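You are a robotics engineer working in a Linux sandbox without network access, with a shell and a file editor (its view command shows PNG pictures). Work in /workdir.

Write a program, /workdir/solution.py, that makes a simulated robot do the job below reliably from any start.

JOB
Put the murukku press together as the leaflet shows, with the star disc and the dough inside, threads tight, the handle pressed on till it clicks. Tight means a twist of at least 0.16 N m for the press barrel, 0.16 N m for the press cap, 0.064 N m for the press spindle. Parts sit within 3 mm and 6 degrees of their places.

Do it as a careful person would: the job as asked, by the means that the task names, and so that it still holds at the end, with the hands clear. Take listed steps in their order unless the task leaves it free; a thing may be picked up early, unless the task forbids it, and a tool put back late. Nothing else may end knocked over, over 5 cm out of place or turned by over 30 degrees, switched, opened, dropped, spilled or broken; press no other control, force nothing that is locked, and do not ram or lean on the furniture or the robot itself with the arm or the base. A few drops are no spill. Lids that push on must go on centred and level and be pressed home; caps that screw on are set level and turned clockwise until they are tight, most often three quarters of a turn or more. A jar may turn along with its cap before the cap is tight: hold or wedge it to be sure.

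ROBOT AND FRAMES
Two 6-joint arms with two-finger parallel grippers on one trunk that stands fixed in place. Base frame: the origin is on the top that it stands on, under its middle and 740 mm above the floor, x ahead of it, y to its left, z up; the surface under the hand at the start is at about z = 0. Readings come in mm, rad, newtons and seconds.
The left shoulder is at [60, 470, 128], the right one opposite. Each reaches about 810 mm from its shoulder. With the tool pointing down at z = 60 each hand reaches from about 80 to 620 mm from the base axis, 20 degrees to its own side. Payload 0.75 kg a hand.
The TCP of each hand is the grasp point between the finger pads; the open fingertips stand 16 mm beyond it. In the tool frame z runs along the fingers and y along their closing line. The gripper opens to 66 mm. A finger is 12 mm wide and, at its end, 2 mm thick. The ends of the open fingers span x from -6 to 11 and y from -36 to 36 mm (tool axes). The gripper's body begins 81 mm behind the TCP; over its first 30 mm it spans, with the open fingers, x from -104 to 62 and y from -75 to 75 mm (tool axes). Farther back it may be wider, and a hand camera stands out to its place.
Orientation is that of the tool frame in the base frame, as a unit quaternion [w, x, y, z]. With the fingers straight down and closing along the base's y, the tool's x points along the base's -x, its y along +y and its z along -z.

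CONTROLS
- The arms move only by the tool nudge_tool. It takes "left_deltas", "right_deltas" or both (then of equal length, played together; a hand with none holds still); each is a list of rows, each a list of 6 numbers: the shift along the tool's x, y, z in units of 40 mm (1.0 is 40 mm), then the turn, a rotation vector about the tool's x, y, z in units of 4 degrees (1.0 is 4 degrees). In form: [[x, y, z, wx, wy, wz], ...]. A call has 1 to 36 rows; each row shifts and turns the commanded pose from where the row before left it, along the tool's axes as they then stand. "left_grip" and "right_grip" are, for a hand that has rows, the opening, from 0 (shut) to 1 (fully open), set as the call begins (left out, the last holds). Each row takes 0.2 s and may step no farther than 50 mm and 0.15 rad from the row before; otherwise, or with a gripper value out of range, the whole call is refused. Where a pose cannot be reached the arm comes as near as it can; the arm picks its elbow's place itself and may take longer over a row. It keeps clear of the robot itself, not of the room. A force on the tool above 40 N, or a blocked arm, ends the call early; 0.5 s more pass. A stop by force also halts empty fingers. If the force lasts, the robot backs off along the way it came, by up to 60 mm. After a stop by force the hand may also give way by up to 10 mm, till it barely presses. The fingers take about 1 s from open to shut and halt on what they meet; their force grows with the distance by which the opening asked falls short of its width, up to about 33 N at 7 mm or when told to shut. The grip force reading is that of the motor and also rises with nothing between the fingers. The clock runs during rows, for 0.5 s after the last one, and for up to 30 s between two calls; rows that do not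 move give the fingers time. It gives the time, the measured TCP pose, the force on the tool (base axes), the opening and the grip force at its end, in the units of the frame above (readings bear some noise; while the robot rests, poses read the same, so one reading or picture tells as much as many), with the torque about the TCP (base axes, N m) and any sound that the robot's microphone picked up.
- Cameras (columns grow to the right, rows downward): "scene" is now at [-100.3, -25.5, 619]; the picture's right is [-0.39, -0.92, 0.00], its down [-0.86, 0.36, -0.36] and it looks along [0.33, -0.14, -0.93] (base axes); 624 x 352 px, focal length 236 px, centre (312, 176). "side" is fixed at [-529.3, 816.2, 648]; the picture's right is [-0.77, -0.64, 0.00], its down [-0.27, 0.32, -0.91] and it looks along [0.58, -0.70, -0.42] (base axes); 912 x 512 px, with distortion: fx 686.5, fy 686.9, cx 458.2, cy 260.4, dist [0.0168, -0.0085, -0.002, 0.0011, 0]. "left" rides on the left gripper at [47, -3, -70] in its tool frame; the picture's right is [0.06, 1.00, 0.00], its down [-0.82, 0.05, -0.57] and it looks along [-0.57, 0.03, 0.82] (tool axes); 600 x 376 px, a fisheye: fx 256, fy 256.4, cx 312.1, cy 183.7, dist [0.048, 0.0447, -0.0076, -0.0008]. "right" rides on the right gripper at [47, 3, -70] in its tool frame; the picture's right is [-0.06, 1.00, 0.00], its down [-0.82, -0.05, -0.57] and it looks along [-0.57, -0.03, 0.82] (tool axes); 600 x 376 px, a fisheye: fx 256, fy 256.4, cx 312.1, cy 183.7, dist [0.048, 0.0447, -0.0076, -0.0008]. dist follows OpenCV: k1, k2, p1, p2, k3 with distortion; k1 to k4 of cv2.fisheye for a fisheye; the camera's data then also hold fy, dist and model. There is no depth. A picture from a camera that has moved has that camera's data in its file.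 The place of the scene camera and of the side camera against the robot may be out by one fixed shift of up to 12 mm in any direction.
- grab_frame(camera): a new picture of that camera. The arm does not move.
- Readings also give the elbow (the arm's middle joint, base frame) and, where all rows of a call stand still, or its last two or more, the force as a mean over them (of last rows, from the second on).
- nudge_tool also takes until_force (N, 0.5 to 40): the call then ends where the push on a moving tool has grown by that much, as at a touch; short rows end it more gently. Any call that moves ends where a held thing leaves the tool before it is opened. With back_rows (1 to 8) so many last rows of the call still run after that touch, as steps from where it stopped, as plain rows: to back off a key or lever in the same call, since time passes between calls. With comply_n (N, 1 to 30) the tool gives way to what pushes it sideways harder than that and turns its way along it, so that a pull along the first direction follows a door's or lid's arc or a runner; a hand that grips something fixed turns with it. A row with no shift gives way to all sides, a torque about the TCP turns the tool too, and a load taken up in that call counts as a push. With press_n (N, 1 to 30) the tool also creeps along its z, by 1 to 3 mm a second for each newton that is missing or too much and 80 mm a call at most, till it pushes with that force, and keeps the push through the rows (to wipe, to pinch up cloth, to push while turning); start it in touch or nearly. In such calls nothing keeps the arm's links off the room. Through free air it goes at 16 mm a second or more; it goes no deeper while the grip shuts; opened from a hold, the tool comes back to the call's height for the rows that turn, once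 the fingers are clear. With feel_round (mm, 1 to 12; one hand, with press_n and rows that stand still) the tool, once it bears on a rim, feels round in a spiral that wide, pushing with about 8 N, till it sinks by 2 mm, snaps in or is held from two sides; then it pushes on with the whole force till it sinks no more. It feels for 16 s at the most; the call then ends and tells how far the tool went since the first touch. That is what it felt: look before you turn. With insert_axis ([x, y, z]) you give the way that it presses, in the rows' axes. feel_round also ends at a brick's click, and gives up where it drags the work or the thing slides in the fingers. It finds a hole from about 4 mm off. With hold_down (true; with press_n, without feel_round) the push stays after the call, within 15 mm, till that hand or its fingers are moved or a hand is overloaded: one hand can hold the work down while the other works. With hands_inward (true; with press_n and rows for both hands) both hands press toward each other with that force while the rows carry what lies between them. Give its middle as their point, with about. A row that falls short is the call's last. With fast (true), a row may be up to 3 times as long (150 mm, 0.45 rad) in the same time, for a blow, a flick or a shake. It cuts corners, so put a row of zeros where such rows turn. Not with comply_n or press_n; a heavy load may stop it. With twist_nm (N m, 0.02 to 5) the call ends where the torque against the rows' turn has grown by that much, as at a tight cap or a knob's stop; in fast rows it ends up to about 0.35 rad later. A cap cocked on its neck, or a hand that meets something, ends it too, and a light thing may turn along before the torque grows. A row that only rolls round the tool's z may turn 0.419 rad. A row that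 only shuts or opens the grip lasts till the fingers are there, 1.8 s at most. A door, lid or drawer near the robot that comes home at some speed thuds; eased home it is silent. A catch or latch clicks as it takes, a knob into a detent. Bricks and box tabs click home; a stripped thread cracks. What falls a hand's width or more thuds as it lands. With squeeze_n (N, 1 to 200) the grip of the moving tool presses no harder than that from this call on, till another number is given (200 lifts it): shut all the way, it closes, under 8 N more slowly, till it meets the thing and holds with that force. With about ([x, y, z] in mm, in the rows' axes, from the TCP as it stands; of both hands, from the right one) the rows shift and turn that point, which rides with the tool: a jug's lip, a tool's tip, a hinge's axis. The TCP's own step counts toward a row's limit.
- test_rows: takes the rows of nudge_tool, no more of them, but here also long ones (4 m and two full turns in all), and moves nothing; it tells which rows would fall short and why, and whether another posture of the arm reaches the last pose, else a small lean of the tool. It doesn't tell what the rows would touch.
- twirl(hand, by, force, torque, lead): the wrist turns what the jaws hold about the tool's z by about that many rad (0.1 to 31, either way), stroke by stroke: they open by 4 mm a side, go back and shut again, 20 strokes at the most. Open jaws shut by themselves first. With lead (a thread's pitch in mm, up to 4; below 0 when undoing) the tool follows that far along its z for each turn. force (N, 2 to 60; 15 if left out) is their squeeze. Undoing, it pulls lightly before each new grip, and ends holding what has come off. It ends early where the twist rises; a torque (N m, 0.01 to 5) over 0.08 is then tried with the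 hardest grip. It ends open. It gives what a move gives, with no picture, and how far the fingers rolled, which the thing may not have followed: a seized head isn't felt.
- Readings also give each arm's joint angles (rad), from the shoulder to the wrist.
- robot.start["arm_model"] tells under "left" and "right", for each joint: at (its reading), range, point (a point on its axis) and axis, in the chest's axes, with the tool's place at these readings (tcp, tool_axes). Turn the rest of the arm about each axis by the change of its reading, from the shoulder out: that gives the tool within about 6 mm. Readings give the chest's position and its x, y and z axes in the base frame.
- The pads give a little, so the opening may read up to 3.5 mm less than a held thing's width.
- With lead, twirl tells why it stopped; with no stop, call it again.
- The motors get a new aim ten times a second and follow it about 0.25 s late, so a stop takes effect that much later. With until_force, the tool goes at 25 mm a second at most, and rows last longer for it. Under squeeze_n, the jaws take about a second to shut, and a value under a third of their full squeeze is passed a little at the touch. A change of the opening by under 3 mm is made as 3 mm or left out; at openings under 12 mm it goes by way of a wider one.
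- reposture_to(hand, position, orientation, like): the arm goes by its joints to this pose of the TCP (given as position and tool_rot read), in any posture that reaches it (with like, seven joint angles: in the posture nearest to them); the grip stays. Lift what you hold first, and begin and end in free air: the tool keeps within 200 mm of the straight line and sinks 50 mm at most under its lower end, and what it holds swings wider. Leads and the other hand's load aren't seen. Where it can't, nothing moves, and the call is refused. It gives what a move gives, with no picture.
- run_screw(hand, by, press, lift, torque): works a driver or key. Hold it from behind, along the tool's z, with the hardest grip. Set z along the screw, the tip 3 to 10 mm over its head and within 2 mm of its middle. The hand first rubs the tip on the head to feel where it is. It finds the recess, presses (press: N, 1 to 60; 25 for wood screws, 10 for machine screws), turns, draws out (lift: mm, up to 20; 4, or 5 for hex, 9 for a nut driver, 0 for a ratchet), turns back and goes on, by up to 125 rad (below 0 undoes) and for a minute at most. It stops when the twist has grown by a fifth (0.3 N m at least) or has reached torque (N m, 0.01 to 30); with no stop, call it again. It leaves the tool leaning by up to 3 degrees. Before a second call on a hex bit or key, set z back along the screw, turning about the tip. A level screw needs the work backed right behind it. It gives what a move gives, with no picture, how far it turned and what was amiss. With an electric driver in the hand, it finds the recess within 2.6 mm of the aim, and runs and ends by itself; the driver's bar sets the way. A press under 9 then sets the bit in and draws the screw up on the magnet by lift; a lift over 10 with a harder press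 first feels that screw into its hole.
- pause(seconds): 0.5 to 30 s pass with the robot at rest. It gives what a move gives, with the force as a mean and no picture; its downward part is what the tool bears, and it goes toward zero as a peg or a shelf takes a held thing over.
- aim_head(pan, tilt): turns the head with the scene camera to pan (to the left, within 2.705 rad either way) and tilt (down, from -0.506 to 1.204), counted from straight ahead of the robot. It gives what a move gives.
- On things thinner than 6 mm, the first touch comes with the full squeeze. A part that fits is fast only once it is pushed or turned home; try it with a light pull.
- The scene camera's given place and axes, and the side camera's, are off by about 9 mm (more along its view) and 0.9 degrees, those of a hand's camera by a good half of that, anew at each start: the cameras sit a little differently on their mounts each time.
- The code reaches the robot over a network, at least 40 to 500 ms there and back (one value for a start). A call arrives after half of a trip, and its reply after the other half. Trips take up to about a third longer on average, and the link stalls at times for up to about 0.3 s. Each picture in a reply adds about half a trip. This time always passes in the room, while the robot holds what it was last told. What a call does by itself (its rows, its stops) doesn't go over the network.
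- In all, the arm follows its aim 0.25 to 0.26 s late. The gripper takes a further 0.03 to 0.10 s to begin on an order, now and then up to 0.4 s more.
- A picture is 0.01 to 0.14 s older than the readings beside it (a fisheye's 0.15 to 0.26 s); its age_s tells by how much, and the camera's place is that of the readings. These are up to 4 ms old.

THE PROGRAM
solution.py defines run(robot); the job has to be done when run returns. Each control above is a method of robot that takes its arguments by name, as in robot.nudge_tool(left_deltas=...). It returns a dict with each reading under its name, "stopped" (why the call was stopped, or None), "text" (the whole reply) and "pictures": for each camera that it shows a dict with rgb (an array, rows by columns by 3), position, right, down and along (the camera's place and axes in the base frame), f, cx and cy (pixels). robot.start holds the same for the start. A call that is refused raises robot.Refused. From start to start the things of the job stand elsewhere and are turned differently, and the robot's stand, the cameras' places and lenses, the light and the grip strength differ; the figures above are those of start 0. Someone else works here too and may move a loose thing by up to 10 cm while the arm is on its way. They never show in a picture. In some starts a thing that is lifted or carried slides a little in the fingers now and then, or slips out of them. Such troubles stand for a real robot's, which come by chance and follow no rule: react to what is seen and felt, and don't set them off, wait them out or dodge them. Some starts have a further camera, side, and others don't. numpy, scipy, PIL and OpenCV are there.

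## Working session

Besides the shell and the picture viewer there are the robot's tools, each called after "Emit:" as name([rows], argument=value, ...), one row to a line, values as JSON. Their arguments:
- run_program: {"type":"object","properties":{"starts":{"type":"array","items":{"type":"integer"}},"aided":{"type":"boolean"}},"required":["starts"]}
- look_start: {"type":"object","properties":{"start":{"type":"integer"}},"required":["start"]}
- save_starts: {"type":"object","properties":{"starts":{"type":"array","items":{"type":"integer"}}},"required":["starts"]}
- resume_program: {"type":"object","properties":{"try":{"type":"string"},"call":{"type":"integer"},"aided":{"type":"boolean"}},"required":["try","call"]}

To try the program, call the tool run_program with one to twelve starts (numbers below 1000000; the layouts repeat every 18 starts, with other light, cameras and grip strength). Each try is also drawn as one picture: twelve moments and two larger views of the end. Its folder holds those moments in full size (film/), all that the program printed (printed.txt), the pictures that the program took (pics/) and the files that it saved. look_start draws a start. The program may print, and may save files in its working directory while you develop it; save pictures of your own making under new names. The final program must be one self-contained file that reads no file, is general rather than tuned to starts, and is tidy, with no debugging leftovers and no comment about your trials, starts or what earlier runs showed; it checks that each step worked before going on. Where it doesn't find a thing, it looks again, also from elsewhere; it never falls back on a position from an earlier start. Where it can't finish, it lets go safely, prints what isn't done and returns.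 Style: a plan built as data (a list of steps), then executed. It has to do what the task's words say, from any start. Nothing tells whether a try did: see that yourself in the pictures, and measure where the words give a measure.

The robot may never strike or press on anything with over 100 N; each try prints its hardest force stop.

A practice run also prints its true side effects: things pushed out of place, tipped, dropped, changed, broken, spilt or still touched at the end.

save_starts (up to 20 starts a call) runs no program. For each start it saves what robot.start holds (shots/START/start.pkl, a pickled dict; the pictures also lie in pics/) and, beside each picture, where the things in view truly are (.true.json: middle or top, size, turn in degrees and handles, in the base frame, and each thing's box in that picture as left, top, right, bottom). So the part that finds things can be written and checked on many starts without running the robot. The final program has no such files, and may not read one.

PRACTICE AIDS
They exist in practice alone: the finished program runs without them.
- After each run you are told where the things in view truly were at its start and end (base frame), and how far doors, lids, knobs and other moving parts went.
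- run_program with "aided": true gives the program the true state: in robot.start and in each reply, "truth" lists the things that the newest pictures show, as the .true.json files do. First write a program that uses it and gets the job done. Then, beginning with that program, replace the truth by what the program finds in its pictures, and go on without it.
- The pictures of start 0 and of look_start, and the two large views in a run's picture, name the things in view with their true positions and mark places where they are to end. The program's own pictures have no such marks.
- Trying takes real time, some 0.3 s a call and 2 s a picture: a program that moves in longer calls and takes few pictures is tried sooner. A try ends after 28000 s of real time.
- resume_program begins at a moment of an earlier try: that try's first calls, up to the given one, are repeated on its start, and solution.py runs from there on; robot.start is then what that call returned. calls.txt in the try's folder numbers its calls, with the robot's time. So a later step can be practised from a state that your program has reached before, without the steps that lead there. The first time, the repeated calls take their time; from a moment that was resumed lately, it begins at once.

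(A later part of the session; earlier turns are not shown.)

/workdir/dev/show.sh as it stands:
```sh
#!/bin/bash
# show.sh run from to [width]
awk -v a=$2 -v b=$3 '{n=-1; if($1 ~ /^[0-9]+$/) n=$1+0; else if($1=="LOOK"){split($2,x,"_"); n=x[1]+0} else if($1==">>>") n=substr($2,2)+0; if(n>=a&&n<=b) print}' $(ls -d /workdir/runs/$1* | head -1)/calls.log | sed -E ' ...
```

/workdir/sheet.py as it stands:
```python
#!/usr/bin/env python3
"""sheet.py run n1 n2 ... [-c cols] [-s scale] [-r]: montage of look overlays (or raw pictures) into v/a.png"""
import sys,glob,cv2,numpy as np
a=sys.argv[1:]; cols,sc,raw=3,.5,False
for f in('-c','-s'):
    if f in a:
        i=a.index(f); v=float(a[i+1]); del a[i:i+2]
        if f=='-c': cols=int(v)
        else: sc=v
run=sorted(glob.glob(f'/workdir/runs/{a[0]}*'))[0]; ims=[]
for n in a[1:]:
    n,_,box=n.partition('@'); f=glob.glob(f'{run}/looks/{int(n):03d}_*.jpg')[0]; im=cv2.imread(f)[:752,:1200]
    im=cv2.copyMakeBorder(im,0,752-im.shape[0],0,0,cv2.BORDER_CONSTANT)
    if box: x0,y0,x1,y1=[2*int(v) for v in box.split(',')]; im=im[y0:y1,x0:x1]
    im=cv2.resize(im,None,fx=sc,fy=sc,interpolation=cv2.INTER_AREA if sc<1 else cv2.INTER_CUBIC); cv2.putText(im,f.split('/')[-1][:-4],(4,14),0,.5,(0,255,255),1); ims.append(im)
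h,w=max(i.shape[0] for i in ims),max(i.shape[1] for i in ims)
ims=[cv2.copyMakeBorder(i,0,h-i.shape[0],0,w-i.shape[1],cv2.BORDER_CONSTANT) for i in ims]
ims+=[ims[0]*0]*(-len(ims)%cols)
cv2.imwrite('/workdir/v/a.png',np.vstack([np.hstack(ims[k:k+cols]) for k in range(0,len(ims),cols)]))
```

Emit:
run_program(starts=[67,68,69,70,71,72,73,74,75,76,77,78], aided=true)

```text
start 67: the program ran to its end; ended at 1538 s after 752 calls; force stops 0; side effects: none; picture: runs/052_start67/film.png
truly, at the start (base frame, mm): press foot ring middle [169.0, 73.0, 12.0], turned -102.0 degrees; star disc middle [-21.0, 226.0, 28.0], turned -84.0 degrees; roll of dough middle [246.0, 301.0, 40.0], turned -103.0 degrees; press piston middle [-24.0, -90.0, 16.0], turned -110.0 degrees; press barrel middle [105.0, 241.0, 53.0], turned -105.0 degrees; press cap middle [-21.0, -201.0, 13.0], turned -77.0 degrees; press spindle middle [189.0, -138.0, 63.0], turned -89.0 degrees; press handle middle [191.0, -253.0, 28.0], turned -89.0 degrees; steel saucer middle [246.0, 301.0, 6.0], turned -103.0 degrees; spindle holder middle [190.0, -213.0, 19.0], turned -89.0 degrees; murukku press leaflet middle [411.0, -70.0, 133.0], turned -100.0 degrees; fine-hole disc middle [-29.0, 309.0, 28.0], turned -84.0 degrees
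truly, at the end (base frame, mm): press foot ring middle [142.0, 5.0, 12.0], turned -124.0 degrees; star disc middle [142.0, 4.0, 6.0], turned -78.0 degrees; roll of dough middle [141.0, 6.0, 42.0], turned -139.0 degrees; press piston middle [141.0, 5.0, 93.0], turned 137.0 degrees; press barrel middle [142.0, 5.0, 60.0], turned -128.0 degrees; press cap middle [142.0, 5.0, 115.0], turned 54.0 degrees; press spindle middle [142.0, 5.0, 160.0], turned 73.0 degrees; press handle middle [142.0, 5.0, 214.0], turned 45.0 degrees; spindle holder middle [190.0, -213.0, 19.0], turned -89.0 degrees; steel saucer middle [246.0, 301.0, 6.0], turned -103.0 degrees; fine-hole disc middle [-29.0, 309.0, 28.0], turned -84.0 degrees; disc holder middle [-21.0, 226.0, 13.0], turned -84.0 degrees; ribbon disc middle [-13.0, 144.0, 28.0], turned -84.0 degrees; murukku press leaflet middle [411.0, -70.0, 133.0], turned -100.0 degrees
@468 set the handle onto the spindle: the handle did not go in
@495 set the handle onto the spindle: the handle did not go in
@510 set the handle onto the spindle: the handle did not go in
@525 set the handle onto the spindle: the handle did not go in
@572 set the handle onto the spindle: the handle did not go in
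@592 set the handle onto the spindle: the handle did not go in
@605 set the handle onto the spindle: the handle did not go in
@625 set the handle onto the spindle: the handle did not go in
@689 {self.side + "_deltas": rows[:36]}, **options))
                 ~~~~~~~~~~~~~~~~~~~~~^^^^^^^^^^^^^^^^^^^^^^^^^^^^^^^^^^^^^^^^^^^^^^^^^
  File "solution.py", line 2611, in f
    try: r=getattr(s.real,name)(**k)
           ~~~~~~~~~~~~~~~~~~~~^^^^^
           ~~~~~~~~~~~~^^
Refused: row 1 steps farther than a row can; nothing moved

@689 press the handle on till it clicks: row 1 steps farther than a row can; nothing moved
@718 press the handle on till it clicks: the handle is not where it was
@751 The press is assembled.

start 68: the program ran to its end; ended at 667 s after 416 calls; force stops 0; side effects: none; picture: runs/052_start68/film.png
truly, at the start (base frame, mm): press foot ring middle [143.0, 78.0, 12.0], turned -75.0 degrees; star disc middle [29.0, 229.0, 28.0], turned -87.0 degrees; roll of dough middle [231.0, 350.0, 40.0], turned -105.0 degrees; press piston middle [20.0, -100.0, 16.0], turned -65.0 degrees; press barrel middle [222.0, 223.0, 53.0], turned -67.0 degrees; press cap middle [31.0, -232.0, 13.0], turned -127.0 degrees; press spindle middle [145.0, -99.0, 63.0], turned -94.0 degrees; press handle middle [136.0, -214.0, 28.0], turned -94.0 degrees; steel saucer middle [231.0, 350.0, 6.0], turned -105.0 degrees; fine-hole disc middle [25.0, 312.0, 28.0], turned -87.0 degrees; murukku press leaflet middle [426.0, -81.0, 133.0], turned -107.0 degrees; disc holder middle [29.0, 229.0, 13.0], turned -87.0 degrees; spindle holder middle [139.0, -174.0, 19.0], turned -94.0 degrees; ribbon disc middle [34.0, 146.0, 28.0], turned -87.0 degrees
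truly, at the end (base frame, mm): press foot ring middle [158.0, -8.0, 12.0], turned -58.0 degrees; star disc middle [162.0, -11.0, 13.0], turned -56.0 degrees; roll of dough middle [231.0, 350.0, 40.0], turned -105.0 degrees; press piston middle [20.0, -100.0, 16.0], turned -65.0 degrees; press barrel middle [222.0, 223.0, 53.0], turned -67.0 degrees; press cap middle [31.0, -232.0, 13.0], turned -127.0 degrees; press spindle middle [145.0, -99.0, 63.0], turned -94.0 degrees; press handle middle [136.0, -214.0, 28.0], turned -94.0 degrees; fine-hole disc middle [25.0, 312.0, 28.0], turned -87.0 degrees; spindle holder middle [139.0, -174.0, 19.0], turned -94.0 degrees; steel saucer middle [231.0, 350.0, 6.0], turned -105.0 degrees; disc holder middle [29.0, 229.0, 13.0], turned -87.0 degrees; ribbon disc middle [34.0, 146.0, 28.0], turned -87.0 degrees; murukku press leaflet middle [426.0, -81.0, 133.0], turned -107.0 degrees
@81 lay the star disc into the ring: the disc does not sit in its place
@108 lay the star disc into the ring: the fingers missed the disc
@145 lay the star disc into the ring: the fingers missed the disc
@174 lay the star disc into the ring: the fingers missed the disc
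@202 lay the star disc into the ring: the fingers missed the disc
@233 lay the star disc into the ring: the fingers missed the disc
@262 lay the star disc into the ring: the fingers missed the disc
@294 lay the star disc into the ring: the fingers missed the disc
@323 lay the star disc into the ring: the fingers missed the disc
@351 lay the star disc into the ring: the fingers missed the disc
@378 lay the star disc into the ring: the fingers missed the disc
@412 lay the star disc into the ring: the fingers missed the disc
@416 Not done: lay the star disc into the ring; set the barrel into the ring; tighten the barrel; put the

start 69: the program ran to its end; ended at 1025 s after 475 calls; force stops 0; side effects: none; picture: runs/052_start69/film.png
truly, at the start (base frame, mm): press foot ring middle [127.0, 33.0, 12.0], turned -99.0 degrees; star disc middle [-8.0, 238.0, 28.0], turned -80.0 degrees; roll of dough middle [225.0, 325.0, 40.0], turned -71.0 degrees; press piston middle [-32.0, -91.0, 16.0], turned -109.0 degrees; press barrel middle [224.0, 168.0, 53.0], turned -78.0 degrees; press cap middle [116.0, -144.0, 13.0], turned -94.0 degrees; press spindle middle [244.0, -10.0, 63.0], turned -83.0 degrees; press handle middle [257.0, -124.0, 28.0], turned -83.0 degrees; steel saucer middle [225.0, 325.0, 6.0], turned -71.0 degrees; murukku press leaflet middle [435.0, 108.0, 133.0], turned -88.0 degrees
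truly, at the end (base frame, mm): press foot ring middle [100.0, -2.0, 12.0], turned -107.0 degrees; star disc middle [101.0, -1.0, 6.0], turned -42.0 degrees; roll of dough middle [101.0, 1.0, 42.0], turned -127.0 degrees; press piston middle [101.0, -2.0, 93.0], turned -141.0 degrees; press barrel middle [100.0, -2.0, 60.0], turned -110.0 degrees; press cap middle [100.0, -2.0, 115.0], turned 3.0 degrees; press spindle middle [100.0, -2.0, 160.0], turned 87.0 degrees; press handle middle [100.0, -2.0, 214.0], turned -108.0 degrees; steel saucer middle [225.0, 325.0, 6.0], turned -71.0 degrees; fine-hole disc middle [-21.0, 320.0, 28.0], turned -80.0 degrees; ribbon disc middle [6.0, 156.0, 28.0], turned -80.0 degrees; disc holder middle [-8.0, 238.0, 13.0], turned -80.0 degrees; spindle holder middle [252.0, -85.0, 19.0], turned -84.0 degrees; murukku press leaflet middle [435.0, 108.0, 133.0], turned -88.0 degrees
@475 The press is assembled.

start 70: the program ran to its end; ended at 973 s after 470 calls; force stops 0; side effects: none; picture: runs/052_start70/film.png
truly, at the start (base frame, mm): press foot ring middle [172.0, -61.0, 12.0], turned -102.0 degrees; star disc middle [9.0, 209.0, 28.0], turned -75.0 degrees; roll of dough middle [255.0, 292.0, 40.0], turned -87.0 degrees; press piston middle [-10.0, -133.0, 16.0], turned -77.0 degrees; press barrel middle [216.0, 133.0, 53.0], turned -58.0 degrees; press cap middle [123.0, -190.0, 13.0], turned -71.0 degrees; press spindle middle [228.0, -214.0, 63.0], turned -74.0 degrees; press handle middle [259.0, -325.0, 28.0], turned -74.0 degrees; murukku press leaflet middle [437.0, 4.0, 133.0], turned -90.0 degrees; steel saucer middle [255.0, 292.0, 6.0], turned -87.0 degrees; spindle holder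 middle [248.0, -286.0, 19.0], turned -74.0 degrees; ribbon disc middle [31.0, 129.0, 28.0], turned -75.0 degrees; disc holder middle [9.0, 209.0, 13.0], turned -75.0 degrees; fine-hole disc middle [-13.0, 289.0, 28.0], turned -75.0 degrees
truly, at the end (base frame, mm): press foot ring middle [155.0, -34.0, 12.0], turned -112.0 degrees; star disc middle [156.0, -33.0, 6.0], turned -55.0 degrees; roll of dough middle [154.0, -35.0, 42.0], turned -104.0 degrees; press piston middle [155.0, -34.0, 93.0], turned -65.0 degrees; press barrel middle [155.0, -34.0, 60.0], turned -82.0 degrees; press cap middle [155.0, -34.0, 115.0], turned 128.0 degrees; press spindle middle [155.0, -34.0, 160.0], turned 105.0 degrees; press handle middle [155.0, -34.0, 213.0], turned -111.0 degrees; spindle holder middle [248.0, -288.0, 19.0], turned -74.0 degrees; steel saucer middle [255.0, 292.0, 6.0], turned -87.0 degrees; fine-hole disc middle [-13.0, 289.0, 28.0], turned -75.0 degrees; disc holder middle [9.0, 209.0, 13.0], turned -75.0 degrees; ribbon disc middle [31.0, 129.0, 28.0], turned -75.0 degrees; murukku press leaflet middle [437.0, 4.0, 133.0], turned -90.0 degrees
@470 The press is assembled.

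start 71: the program ran to its end; ended at 1244 s after 624 calls; force stops 0; side effects: none; picture: runs/052_start71/film.png
truly, at the start (base frame, mm): press foot ring middle [160.0, 57.0, 12.0], turned -97.0 degrees; star disc middle [6.0, 237.0, 28.0], turned -88.0 degrees; roll of dough middle [217.0, 403.0, 40.0], turned -70.0 degrees; press piston middle [127.0, -53.0, 16.0], turned -84.0 degrees; press barrel middle [161.0, 212.0, 53.0], turned -73.0 degrees; press cap middle [43.0, -238.0, 13.0], turned -64.0 degrees; press spindle middle [238.0, -164.0, 63.0], turned -109.0 degrees; press handle middle [200.0, -273.0, 28.0], turned -109.0 degrees; murukku press leaflet middle [456.0, 141.0, 133.0], turned -103.0 degrees; spindle holder middle [213.0, -235.0, 19.0], turned -109.0 degrees; steel saucer middle [217.0, 403.0, 6.0], turned -70.0 degrees; ribbon disc middle [8.0, 154.0, 28.0], turned -88.0 degrees; disc holder middle [6.0, 237.0, 13.0], turned -88.0 degrees
truly, at the end (base frame, mm): press foot ring middle [178.0, -4.0, 12.0], turned -113.0 degrees; star disc middle [178.0, -3.0, 6.0], turned -74.0 degrees; roll of dough middle [179.0, -2.0, 42.0], turned -141.0 degrees; press piston middle [178.0, -4.0, 93.0], turned -54.0 degrees; press barrel middle [178.0, -4.0, 60.0], turned -102.0 degrees; press cap middle [178.0, -4.0, 115.0], turned 62.0 degrees; press spindle middle [178.0, -4.0, 160.0], turned 56.0 degrees; press handle middle [178.0, -4.0, 213.0], turned -113.0 degrees; spindle holder middle [213.0, -236.0, 19.0], turned -109.0 degrees; steel saucer middle [217.0, 403.0, 6.0], turned -70.0 degrees; fine-hole disc middle [3.0, 320.0, 28.0], turned -88.0 degrees; disc holder middle [6.0, 237.0, 13.0], turned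 -88.0 degrees; ribbon disc middle [8.0, 154.0, 28.0], turned -88.0 degrees; murukku press leaflet middle [456.0, 141.0, 133.0], turned -103.0 degrees
@20 stand the ring where both hands reach it: the ring is not where it was
@450 set the handle onto the spindle: the handle slipped out of the right hand
@474 set the handle onto the spindle: the handle slipped out of the right hand
@514 set the handle onto the spindle: the handle did not go in
@533 set the handle onto the spindle: the handle did not go in
@624 The press is assembled.

start 72: the program ran to its end; ended at 1154 s after 501 calls; force stops 0; side effects: none; picture: runs/052_start72/film.png
truly, at the start (base frame, mm): press foot ring middle [119.0, -76.0, 12.0], turned -119.0 degrees; star disc middle [66.0, 207.0, 28.0], turned -91.0 degrees; roll of dough middle [239.0, 274.0, 40.0], turned -86.0 degrees; press piston middle [68.0, -217.0, 16.0], turned -105.0 degrees; press barrel middle [179.0, 141.0, 53.0], turned -104.0 degrees; press cap middle [6.0, -296.0, 13.0], turned -81.0 degrees; press spindle middle [261.0, -247.0, 63.0], turned -103.0 degrees; press handle middle [235.0, -359.0, 28.0], turned -103.0 degrees; murukku press leaflet middle [423.0, 54.0, 133.0], turned -90.0 degrees; steel saucer middle [239.0, 274.0, 6.0], turned -86.0 degrees; spindle holder middle [244.0, -320.0, 19.0], turned -103.0 degrees; ribbon disc middle [65.0, 124.0, 28.0], turned -91.0 degrees; disc holder middle [66.0, 207.0, 13.0], turned -91.0 degrees; fine-hole disc middle [68.0, 290.0, 28.0], turned -91.0 degrees
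truly, at the end (base frame, mm): press foot ring middle [101.0, -33.0, 12.0], turned -125.0 degrees; star disc middle [101.0, -33.0, 6.0], turned -81.0 degrees; roll of dough middle [102.0, -33.0, 42.0], turned -134.0 degrees; press piston middle [102.0, -33.0, 93.0], turned -98.0 degrees; press barrel middle [101.0, -33.0, 60.0], turned -134.0 degrees; press cap middle [101.0, -33.0, 115.0], turned 50.0 degrees; press spindle middle [101.0, -33.0, 160.0], turned 86.0 degrees; press handle middle [101.0, -33.0, 214.0], turned -127.0 degrees; steel saucer middle [239.0, 274.0, 6.0], turned -86.0 degrees; fine-hole disc middle [68.0, 290.0, 28.0], turned -91.0 degrees; spindle holder middle [244.0, -320.0, 19.0], turned -103.0 degrees; disc holder middle [66.0, 207.0, 13.0], turned -91.0 degrees; ribbon disc middle [65.0, 124.0, 28.0], turned -91.0 degrees; murukku press leaflet middle [423.0, 54.0, 133.0], turned -90.0 degrees
@223 put the piston onto the dough: the piston is not where it was
@501 The press is assembled.

start 73: the program ran to its end; ended at 1081 s after 455 calls; force stops 0; side effects: none; picture: runs/052_start73/film.png
truly, at the start (base frame, mm): press foot ring middle [113.0, -11.0, 12.0], turned -106.0 degrees; star disc middle [30.0, 237.0, 28.0], turned -95.0 degrees; roll of dough middle [325.0, 174.0, 40.0], turned -81.0 degrees; press piston middle [40.0, -187.0, 16.0], turned -79.0 degrees; press barrel middle [223.0, 17.0, 53.0], turned -96.0 degrees; press cap middle [67.0, -269.0, 13.0], turned -88.0 degrees; press spindle middle [159.0, -195.0, 63.0], turned -78.0 degrees; press handle middle [183.0, -308.0, 28.0], turned -78.0 degrees; murukku press leaflet middle [416.0, -160.0, 133.0], turned -96.0 degrees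; steel saucer middle [325.0, 174.0, 6.0], turned -81.0 degrees; spindle holder middle [174.0, -268.0, 19.0], turned -78.0 degrees; ribbon disc middle [23.0, 154.0, 28.0], turned -95.0 degrees; disc holder middle [30.0, 237.0, 13.0], turned -95.0 degrees; fine-hole disc middle [37.0, 319.0, 28.0], turned -95.0 degrees
truly, at the end (base frame, mm): press foot ring middle [101.0, -12.0, 12.0], turned -128.0 degrees; star disc middle [101.0, -13.0, 6.0], turned 20.0 degrees; roll of dough middle [102.0, -14.0, 42.0], turned -135.0 degrees; press piston middle [101.0, -13.0, 93.0], turned -89.0 degrees; press barrel middle [101.0, -12.0, 60.0], turned -127.0 degrees; press cap middle [101.0, -12.0, 115.0], turned 70.0 degrees; press spindle middle [101.0, -12.0, 160.0], turned 70.0 degrees; press handle middle [101.0, -12.0, 214.0], turned -129.0 degrees; spindle holder middle [175.0, -270.0, 19.0], turned -78.0 degrees; fine-hole disc middle [37.0, 319.0, 28.0], turned -95.0 degrees; disc holder middle [30.0, 237.0, 13.0], turned -95.0 degrees; ribbon disc middle [23.0, 154.0, 28.0], turned -95.0 degrees; steel saucer middle [325.0, 174.0, 6.0], turned -81.0 degrees; murukku press leaflet middle [416.0, -160.0, 133.0], turned -96.0 degrees
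@455 The press is assembled.

start 74: the program ran to its end; ended at 1089 s after 456 calls; force stops 0; side effects: none; picture: runs/052_start74/film.png
truly, at the start (base frame, mm): press foot ring middle [133.0, -65.0, 12.0], turned -95.0 degrees; star disc middle [-16.0, 236.0, 28.0], turned -84.0 degrees; roll of dough middle [285.0, 164.0, 40.0], turned -80.0 degrees; press piston middle [-72.0, -80.0, 16.0], turned -114.0 degrees; press barrel middle [84.0, 66.0, 53.0], turned -84.0 degrees; press cap middle [63.0, -304.0, 13.0], turned -97.0 degrees; press spindle middle [206.0, -186.0, 63.0], turned -98.0 degrees; press handle middle [189.0, -300.0, 28.0], turned -98.0 degrees; steel saucer middle [285.0, 164.0, 6.0], turned -80.0 degrees; murukku press leaflet middle [406.0, -158.0, 133.0], turned -82.0 degrees; spindle holder middle [195.0, -260.0, 19.0], turned -98.0 degrees; ribbon disc middle [-7.0, 154.0, 28.0], turned -84.0 degrees; disc holder middle [-16.0, 236.0, 13.0], turned -84.0 degrees; fine-hole disc middle [-24.0, 319.0, 28.0], turned -84.0 degrees
truly, at the end (base frame, mm): press foot ring middle [113.0, -38.0, 12.0], turned -123.0 degrees; star disc middle [114.0, -39.0, 6.0], turned -65.0 degrees; roll of dough middle [116.0, -36.0, 42.0], turned -155.0 degrees; press piston middle [114.0, -38.0, 93.0], turned 126.0 degrees; press barrel middle [113.0, -38.0, 60.0], turned -92.0 degrees; press cap middle [113.0, -38.0, 115.0], turned 55.0 degrees; press spindle middle [113.0, -38.0, 160.0], turned 73.0 degrees; press handle middle [113.0, -38.0, 214.0], turned -124.0 degrees; spindle holder middle [194.0, -262.0, 19.0], turned -99.0 degrees; fine-hole disc middle [-24.0, 319.0, 28.0], turned -84.0 degrees; steel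 saucer middle [285.0, 164.0, 6.0], turned -80.0 degrees; disc holder middle [-16.0, 236.0, 13.0], turned -84.0 degrees; ribbon disc middle [-7.0, 154.0, 28.0], turned -84.0 degrees; murukku press leaflet middle [406.0, -158.0, 133.0], turned -82.0 degrees
@456 The press is assembled.

start 75: the program ran to its end; ended at 1089 s after 486 calls; force stops 0; side effects: none; picture: runs/052_start75/film.png
truly, at the start (base frame, mm): press foot ring middle [128.0, -50.0, 12.0], turned -119.0 degrees; star disc middle [-23.0, 195.0, 28.0], turned -93.0 degrees; roll of dough middle [250.0, 226.0, 40.0], turned -81.0 degrees; press piston middle [14.0, -170.0, 16.0], turned -53.0 degrees; press barrel middle [246.0, 67.0, 53.0], turned -115.0 degrees; press cap middle [65.0, -296.0, 13.0], turned -79.0 degrees; press spindle middle [203.0, -189.0, 63.0], turned -65.0 degrees; press handle middle [251.0, -293.0, 28.0], turned -65.0 degrees; murukku press leaflet middle [461.0, -68.0, 133.0], turned -97.0 degrees; steel saucer middle [250.0, 226.0, 6.0], turned -81.0 degrees; spindle holder middle [234.0, -257.0, 19.0], turned -65.0 degrees; ribbon disc middle [-28.0, 112.0, 28.0], turned -93.0 degrees; disc holder middle [-23.0, 195.0, 13.0], turned -93.0 degrees; fine-hole disc middle [-18.0, 278.0, 28.0], turned -93.0 degrees
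truly, at the end (base frame, mm): press foot ring middle [120.0, -29.0, 12.0], turned -131.0 degrees; star disc middle [119.0, -29.0, 6.0], turned -73.0 degrees; roll of dough middle [120.0, -28.0, 42.0], turned -139.0 degrees; press piston middle [120.0, -29.0, 93.0], turned -73.0 degrees; press barrel middle [120.0, -29.0, 60.0], turned -141.0 degrees; press cap middle [120.0, -29.0, 115.0], turned 72.0 degrees; press spindle middle [120.0, -29.0, 160.0], turned 105.0 degrees; press handle middle [120.0, -29.0, 214.0], turned -130.0 degrees; spindle holder middle [235.0, -257.0, 19.0], turned -65.0 degrees; steel saucer middle [250.0, 226.0, 6.0], turned -81.0 degrees; fine-hole disc middle [-18.0, 278.0, 28.0], turned -93.0 degrees; disc holder middle [-23.0, 195.0, 13.0], turned -93.0 degrees; ribbon disc middle [-28.0, 112.0, 28.0], turned -93.0 degrees; murukku press leaflet middle [461.0, -68.0, 133.0], turned -97.0 degrees
@486 The press is assembled.

start 76: the program ran to its end; ended at 1157 s after 538 calls; force stops 0; side effects: none; picture: runs/052_start76/film.png
truly, at the start (base frame, mm): press foot ring middle [185.0, -57.0, 12.0], turned -95.0 degrees; star disc middle [34.0, 225.0, 28.0], turned -70.0 degrees; roll of dough middle [221.0, 305.0, 40.0], turned -75.0 degrees; press piston middle [54.0, -99.0, 16.0], turned -81.0 degrees; press barrel middle [202.0, 116.0, 53.0], turned -98.0 degrees; press cap middle [-37.0, -284.0, 13.0], turned -77.0 degrees; press spindle middle [248.0, -217.0, 63.0], turned -119.0 degrees; press handle middle [192.0, -317.0, 28.0], turned -119.0 degrees; murukku press leaflet middle [447.0, 79.0, 133.0], turned -81.0 degrees; spindle holder middle [211.0, -282.0, 19.0], turned -119.0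 degrees; steel saucer middle [221.0, 305.0, 6.0], turned -75.0 degrees; ribbon disc middle [63.0, 148.0, 28.0], turned -70.0 degrees; disc holder middle [34.0, 225.0, 13.0], turned -70.0 degrees; fine-hole disc middle [5.0, 303.0, 28.0], turned -70.0 degrees
truly, at the end (base frame, mm): press foot ring middle [158.0, -26.0, 12.0], turned -127.0 degrees; star disc middle [158.0, -26.0, 6.0], turned -101.0 degrees; roll of dough middle [156.0, -25.0, 42.0], turned -125.0 degrees; press piston middle [158.0, -26.0, 93.0], turned -112.0 degrees; press barrel middle [158.0, -26.0, 60.0], turned -165.0 degrees; press cap middle [158.0, -26.0, 115.0], turned 30.0 degrees; press spindle middle [158.0, -26.0, 160.0], turned -1.0 degrees; press handle middle [158.0, -26.0, 213.0], turned -128.0 degrees; spindle holder middle [211.0, -282.0, 19.0], turned -119.0 degrees; steel saucer middle [221.0, 305.0, 6.0], turned -75.0 degrees; fine-hole disc middle [5.0, 303.0, 28.0], turned -70.0 degrees; ribbon disc middle [63.0, 148.0, 28.0], turned -70.0 degrees; disc holder middle [34.0, 225.0, 13.0], turned -70.0 degrees; murukku press leaflet middle [447.0, 79.0, 133.0], turned -81.0 degrees
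@57 lay the star disc into the ring: the disc slipped out of the left hand
@136 set the barrel into the ring: the barrel did not go in
@538 The press is assembled.

start 77: the program ran to its end; ended at 1306 s after 538 calls; force stops 0; side effects: none; picture: runs/052_start77/film.png
truly, at the start (base frame, mm): press foot ring middle [183.0, -13.0, 12.0], turned -96.0 degrees; star disc middle [-18.0, 197.0, 28.0], turned -83.0 degrees; roll of dough middle [170.0, 299.0, 40.0], turned -117.0 degrees; press piston middle [76.0, -54.0, 16.0], turned -98.0 degrees; press barrel middle [221.0, 130.0, 53.0], turned -79.0 degrees; press cap middle [8.0, -241.0, 13.0], turned -62.0 degrees; press spindle middle [214.0, -138.0, 63.0], turned -89.0 degrees; press handle middle [216.0, -253.0, 28.0], turned -89.0 degrees; murukku press leaflet middle [432.0, -117.0, 133.0], turned -105.0 degrees; spindle holder middle [215.0, -213.0, 19.0], turned -89.0 degrees; steel saucer middle [170.0, 299.0, 6.0], turned -117.0 degrees; fine-hole disc middle [-27.0, 279.0, 28.0], turned -83.0 degrees; ribbon disc middle [-8.0, 114.0, 28.0], turned -83.0 degrees; disc holder middle [-18.0, 197.0, 13.0], turned -83.0 degrees
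truly, at the end (base frame, mm): press foot ring middle [156.0, -9.0, 12.0], turned -123.0 degrees; star disc middle [156.0, -8.0, 6.0], turned -69.0 degrees; roll of dough middle [155.0, -10.0, 42.0], turned -130.0 degrees; press piston middle [155.0, -9.0, 93.0], turned -110.0 degrees; press barrel middle [156.0, -9.0, 60.0], turned -120.0 degrees; press cap middle [156.0, -9.0, 115.0], turned 52.0 degrees; press spindle middle [156.0, -9.0, 160.0], turned 71.0 degrees; press handle middle [156.0, -9.0, 213.0], turned -124.0 degrees; steel saucer middle [170.0, 299.0, 6.0], turned -117.0 degrees; spindle holder middle [214.0, -214.0, 19.0], turned -89.0 degrees; fine-hole disc middle [-27.0, 279.0, 28.0], turned -83.0 degrees; disc holder middle [-18.0, 197.0, 13.0], turned -83.0 degrees; murukku press leaflet middle [432.0, -117.0, 133.0], turned -105.0 degrees; ribbon disc middle [-8.0, 114.0, 28.0], turned -83.0 degrees
@209 put the piston onto the dough: the piston is not where it was
@448 set the handle onto the spindle: the handle slipped out of the right hand
@538 The press is assembled.

start 78: the program ran to its end; ended at 1033 s after 473 calls; force stops 0; side effects: none; picture: runs/052_start78/film.png
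truly, at the start (base frame, mm): press foot ring middle [104.0, 12.0, 12.0], turned -81.0 degrees; star disc middle [20.0, 223.0, 28.0], turned -85.0 degrees; roll of dough middle [177.0, 268.0, 40.0], turned -89.0 degrees; press piston middle [67.0, -160.0, 16.0], turned -66.0 degrees; press barrel middle [131.0, 130.0, 53.0], turned -103.0 degrees; press cap middle [-29.0, -282.0, 13.0], turned -60.0 degrees; press spindle middle [203.0, -135.0, 63.0], turned -88.0 degrees; press handle middle [207.0, -250.0, 28.0], turned -88.0 degrees; murukku press leaflet middle [366.0, 98.0, 133.0], turned -91.0 degrees; spindle holder middle [205.0, -210.0, 19.0], turned -88.0 degrees; steel saucer middle [177.0, 268.0, 6.0], turned -89.0 degrees; ribbon disc middle [27.0, 141.0, 28.0], turned -85.0 degrees; fine-hole disc middle [14.0, 306.0, 28.0], turned -85.0 degrees; disc holder middle [20.0, 223.0, 13.0], turned -85.0 degrees
truly, at the end (base frame, mm): press foot ring middle [97.0, -5.0, 12.0], turned -156.0 degrees; star disc middle [96.0, -6.0, 6.0], turned -13.0 degrees; roll of dough middle [97.0, -3.0, 42.0], turned -123.0 degrees; press piston middle [96.0, -5.0, 93.0], turned -82.0 degrees; press barrel middle [97.0, -5.0, 60.0], turned 168.0 degrees; press cap middle [97.0, -5.0, 115.0], turned 66.0 degrees; press spindle middle [97.0, -5.0, 160.0], turned 77.0 degrees; press handle middle [97.0, -5.0, 214.0], turned -156.0 degrees; steel saucer middle [177.0, 268.0, 6.0], turned -89.0 degrees; spindle holder middle [203.0, -214.0, 19.0], turned -88.0 degrees; fine-hole disc middle [14.0, 306.0, 28.0], turned -85.0 degrees; disc holder middle [20.0, 223.0, 13.0], turned -85.0 degrees; murukku press leaflet middle [366.0, 98.0, 133.0], turned -91.0 degrees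; ribbon disc middle [27.0, 141.0, 28.0], turned -85.0 degrees
@190 have the dough stand in the middle: neither hand can get at the dough
@195 have the dough stand in the middle: neither hand can get at the dough
@200 have the dough stand in the middle: neither hand can get at the dough
@213 put the piston onto the dough: the piston is not where it was
@473 The press is assembled.
```

```bash
cd /workdir && dev/show.sh 052_start68 52 110 190
```

```text
  L052_left d=0.3/0.0 disc:0.94[5.3,-1.8,-0.6]
53 {left: 9} t=98.8 p=[31.0,227.6,35.0] f=[-0.5,0.0,0.0] w=66.0 g=0.0 
  L054_left d=0.3/0.1 disc:0.87[5.4,-1.8,-0.6]
55 {left: 1, left_grip: 0.0, sq: 15} t=100.9 p=[30.9,227.1,35.0] f=[0.3,0.5,0.7] w=47.1 g=12.4 
56 {left: 2} t=101.9 p=[30.9,227.1,35.0] f=[-1.4,-0.1,0.9] w=47.1 g=12.8 
57 {left: 14} t=105.3 p=[32.9,229.9,93.3] f=[0.3,-1.5,-2.1] w=47.1 g=13.1 
  L058_left d=0.6/0.2 disc:0.90[5.6,-3.0,-1.3] cap:0.88[6.5,-1.3,-0.3]
>>> @58 pick_up disc est[-269.4    4.7   84.1] t1.0 y60 turned=0.00 | disc@58 [30, 234] yaw-87 z85 t1 ring@58 [162, -4] yaw-60 z0 t0
>>> @58 fetch disc est[-269.4    4.7   84.1] t1.0 y60 turned=0.00 | disc@58 [30, 234] yaw-87 z85 t1 ring@58 [162, -4] yaw-60 z0 t0
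  L059_scene d=0.7/0.1 ring:0.94[5.1,-0.3,0.1] cap:0.70[6.6,-1.3,-0.3] hand:0.95[6.2,0.0,-0.3] barr:0.55[3.4,-1.5,-0.4] pist:0.84[5.8,-0.9,-0.7] spin:0.95[5.1,-0.4,-0.6] doug:0.85[2.3,-2.9,-
60 {left: 20} t=111.0 p=[163.1,-31.5,55.1] f=[-0.7,1.8,-0.6] w=47.1 g=12.2 
  L061_left d=1.7/0.2 spin:0.64[5.2,-0.6,-0.7] disc:0.89[5.9,-0.8,-1.6] ring:1.00[5.1,-0.9,0.1]
62 {left: 8} t=113.7 p=[164.4,-8.3,41.5] f=[0.5,-1.1,-0.6] w=47.1 g=12.6 
63 {left: 6} t=115.5 p=[161.4,-6.6,44.6] f=[-0.1,-0.6,-1.1] w=47.1 g=12.7 
64 {left: 5} t=117.1 p=[162.2,-7.3,44.8] f=[-0.3,0.8,-0.9] w=47.1 g=12.3 
  L065_left d=0.2/0.1 disc:0.71[4.6,5.0,2.8]MOVED[6,0,-4][3,-8,0] ring:0.86[5.3,-0.7,0.2] hand:0.75[6.1,-0.2,-0.3]
66 {left: 9} t=119.9 p=[164.9,-13.5,35.3] f=[-0.8,1.9,-1.1] w=47.1 g=12.4 
67 {left: 5} t=121.5 p=[164.3,-14.1,32.1] f=[0.1,2.0,-0.1] w=47.1 g=12.9 
  L068_left d=0.4/0.0 disc:0.69[3.9,6.6,5.5]MOVED[3,0,-2][1,-5,0]
69 {left: 5} t=123.4 p=[165.5,-15.3,29.4] f=[-0.3,3.0,-0.4] w=47.1 g=12.5 
70 {left: 5} t=125.0 p=[165.0,-17.0,28.7] f=[0.4,1.2,0.1] w=47.1 g=12.6 
>>> @70 bring disc est[ 0.9 -0.  26.3] t0.6 y90 turned=0.00 | disc@70 [164, -11] yaw-58 z14 t11 ring@70 [161, -5] yaw-60 z0 t0
71 {left: 2} t=126.0 p=[164.7,-17.2,28.3] f=[0.8,3.3,3.0] w=47.1 g=12.4 
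72 {left: 5} t=127.6 p=[165.0,-18.1,28.5] f=[0.3,1.9,5.5] w=47.1 g=12.5 
73 {left: 1, left_grip: 0.85, sq: 200} t=128.6 p=[165.9,-18.1,27.9] f=[1.5,2.3,6.2] w=55.8 g=0.0 
74 {left: 2} t=129.6 p=[165.9,-18.1,27.9] f=[0.3,3.0,5.8] w=55.8 g=0.0 
75 {left: 8} t=131.8 p=[165.9,-19.0,50.1] f=[0.7,-2.4,0.5] w=56.1 g=0.0 
76 {left: 7} t=133.8 p=[161.2,-5.0,65.6] f=[-0.7,-0.9,-0.5] w=56.1 g=0.1 
  L077_left d=0.9/0.0 spin:0.77[5.2,-0.7,-0.8] ring:0.80[5.7,-0.1,0.2]MOVED[-4,-3,0][0,0,2]
>>> @77 star 7.09
  L078_scene d=0.3/0.0 cap:0.72[6.4,-1.7,-0.3] hand:0.96[6.1,-0.3,-0.3] pist:0.84[5.5,-1.2,-0.7] spin:0.90[5.2,-0.7,-0.8] doug:0.92[2.1,-2.8,-0.2]
79 {left: 5} t=136.4 p=[159.8,-8.5,70.5] f=[0.0,1.4,0.7] w=56.1 g=0.0 
  L080_left d=0.4/0.1 spin:0.79[5.1,-0.8,-0.8] ring:0.83[5.5,0.0,0.2]
>>> @80 star 6.69
  L081_scene d=0.3/0.0 cap:0.68[6.3,-1.8,-0.3] hand:0.95[6.0,-0.4,-0.3] pist:0.86[5.4,-1.2,-0.7] spin:0.95[5.1,-0.9,-0.8] ring:0.71[7.2,-4.1,0.2]MOVED[2,-4,0][0,0,0] doug:1.00[2.1,-2.8,-0.2]
>>> @81 lay the star disc into the ring: the disc does not sit in its place
  L082_scene d=0.2/0.0 cap:0.70[6.3,-1.8,-0.3] hand:0.95[6.0,-0.4,-0.3] pist:0.85[5.4,-1.3,-0.7] spin:0.95[5.1,-0.9,-0.8] ring:0.95[7.1,-3.5,0.3] disc:0.89[-123.8,-219.2,-8.2]MOVED[-127,-218
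  L083_scene d=0.2/0.0 cap:0.66[6.3,-1.9,-0.3] hand:0.95[6.0,-0.4,-0.4] pist:0.82[5.3,-1.3,-0.7] spin:0.95[5.1,-0.9,-0.8] ring:0.95[7.0,-3.4,0.3] doug:0.98[2.1,-2.7,-0.2]
84 {left: 22} t=144.2 p=[150.5,271.8,229.0] f=[-0.2,0.8,-0.6] w=56.1 g=0.0 
85 {right: 1, right_grip: 1.0, sq: 200} t=145.0 p=[143.1,-276.2,232.7] f=[-0.9,-0.1,-1.1] w=66.0 g=0.0 
86 {right: 2} t=146.0 p=[143.1,-276.2,232.7] f=[-0.5,-0.1,-0.9] w=66.0 g=0.0 
87 {right: 13} t=149.4 p=[39.1,-238.4,98.5] f=[0.4,-0.7,-0.9] w=66.0 g=0.0 
  L088_right d=1.2/0.4 cap:0.77[5.3,-1.5,-0.2] pist:0.83[4.5,-1.1,-0.7] hand:0.81[5.1,-0.5,-0.4] ring:0.81[5.1,-2.6,0.3]
89 {right: 16} t=154.5 p=[192.3,-330.9,229.9] f=[0.4,-0.2,-0.2] w=66.0 g=0.1 
90 {left: 1, left_grip: 1.0, sq: 200} t=155.5 p=[150.5,271.8,229.0] f=[0.2,-0.6,-0.3] w=66.0 g=0.1 
91 {left: 2} t=156.5 p=[150.5,271.8,229.0] f=[0.6,0.1,0.0] w=66.0 g=0.0 
92 {left: 22} t=161.6 p=[156.7,-18.4,96.3] f=[-1.3,2.3,-0.6] w=66.0 g=0.0 
  L093_left d=0.3/0.2 disc:0.61[-0.5,3.3,17.3]MOVED[3,10,12][0,1,0] spin:0.60[4.4,-1.1,-0.9] ring:0.84[4.8,-1.3,0.2] cap:0.74[5.3,-1.7,-0.3]
>>> @93 examine disc est[-5.2  1.8 38.5] t1.4 y89 turned=0.00 | disc@93 [162, -11] yaw-56 z0 t21 ring@93 [158, -8] yaw-58 z0 t0
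94 {left: 1, left_grip: 1.0, sq: 200} t=164.1 p=[156.7,-18.4,96.3] f=[0.7,2.0,-0.7] w=66.0 g=0.0 
95 {left: 2} t=165.1 p=[156.7,-18.4,96.3] f=[-0.3,1.6,0.0] w=66.0 g=0.0 
96 {left: 8} t=167.3 p=[157.1,-3.6,147.1] f=[0.1,-1.8,-0.6] w=66.0 g=0.0 
  L097_left d=0.6/0.2 disc:0.80[-1.0,7.4,29.2]MOVED[-1,0,2][-3,1,0] spin:0.93[4.4,-1.2,-0.8] ring:0.94[4.8,-1.1,0.2] hand:1.00[5.1,-0.7,-0.4]
98 {left: 7} t=169.8 p=[156.0,-1.5,95.6] f=[0.8,-1.3,-0.3] w=66.0 g=0.1 
  L099_left d=0.6/0.0 disc:0.91[-2.5,11.5,28.4]MOVED[-1,4,-1][2,-2,0] spin:0.81[4.4,-1.3,-0.9] ring:0.83[4.8,-0.9,0.2] hand:0.88[5.1,-0.7,-0.4]
100 {left: 8} t=172.4 p=[153.5,-0.4,72.4] f=[-0.5,0.9,-0.2] w=66.0 g=0.1 
101 {left: 5} t=174.0 p=[155.0,1.7,72.6] f=[0.8,0.3,0.4] w=66.0 g=0.1 
  L102_left d=0.2/0.0 disc:0.50[-2.7,12.3,26.6] spin:0.73[4.4,-1.3,-0.8]
103 {left: 9} t=176.8 p=[153.6,0.2,47.6] f=[1.2,-1.1,-0.3] w=66.0 g=0.1 
  L104_left d=0.4/0.1 disc:0.38[-2.9,12.6,26.1] hand:0.92[5.1,-0.6,-0.4]
105 {left: 1, left_grip: 0.0, sq: 15} t=180.9 p=[154.0,0.1,47.6] f=[0.6,-0.4,0.2] w=0.0 g=1.7 
106 {left: 2} t=181.9 p=[154.0,0.1,47.6] f=[-0.2,0.3,0.3] w=0.0 g=1.1 
107 {left: 1, left_grip: 1.0, sq: 200} t=183.6 p=[153.9,0.0,47.6] f=[-0.4,0.4,0.7] w=66.0 g=0.1 
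108 {left: 2} t=184.5 p=[153.9,0.0,47.6] f=[0.6,-1.0,-1.0] w=66.0 g=0.1 
>>> @108 lay the star disc into the ring: the fingers missed the disc
109 {left: 4} t=185.9 p=[152.9,2.2,64.3] f=[0.3,-0.6,-1.1] w=66.0 g=0.0 
110 {left: 4} t=187.3 p=[153.0,3.9,81.4] f=[0.4,0.1,-1.2] w=66.0 g=0.1 
```

```bash
cd /workdir && python3 sheet.py 052_start68 61@170,50,450,290 65@170,50,450,290 68@170,50,450,290 93@170,0,450,240 -c 2 -s 0.9
```

```text
(no output)
```

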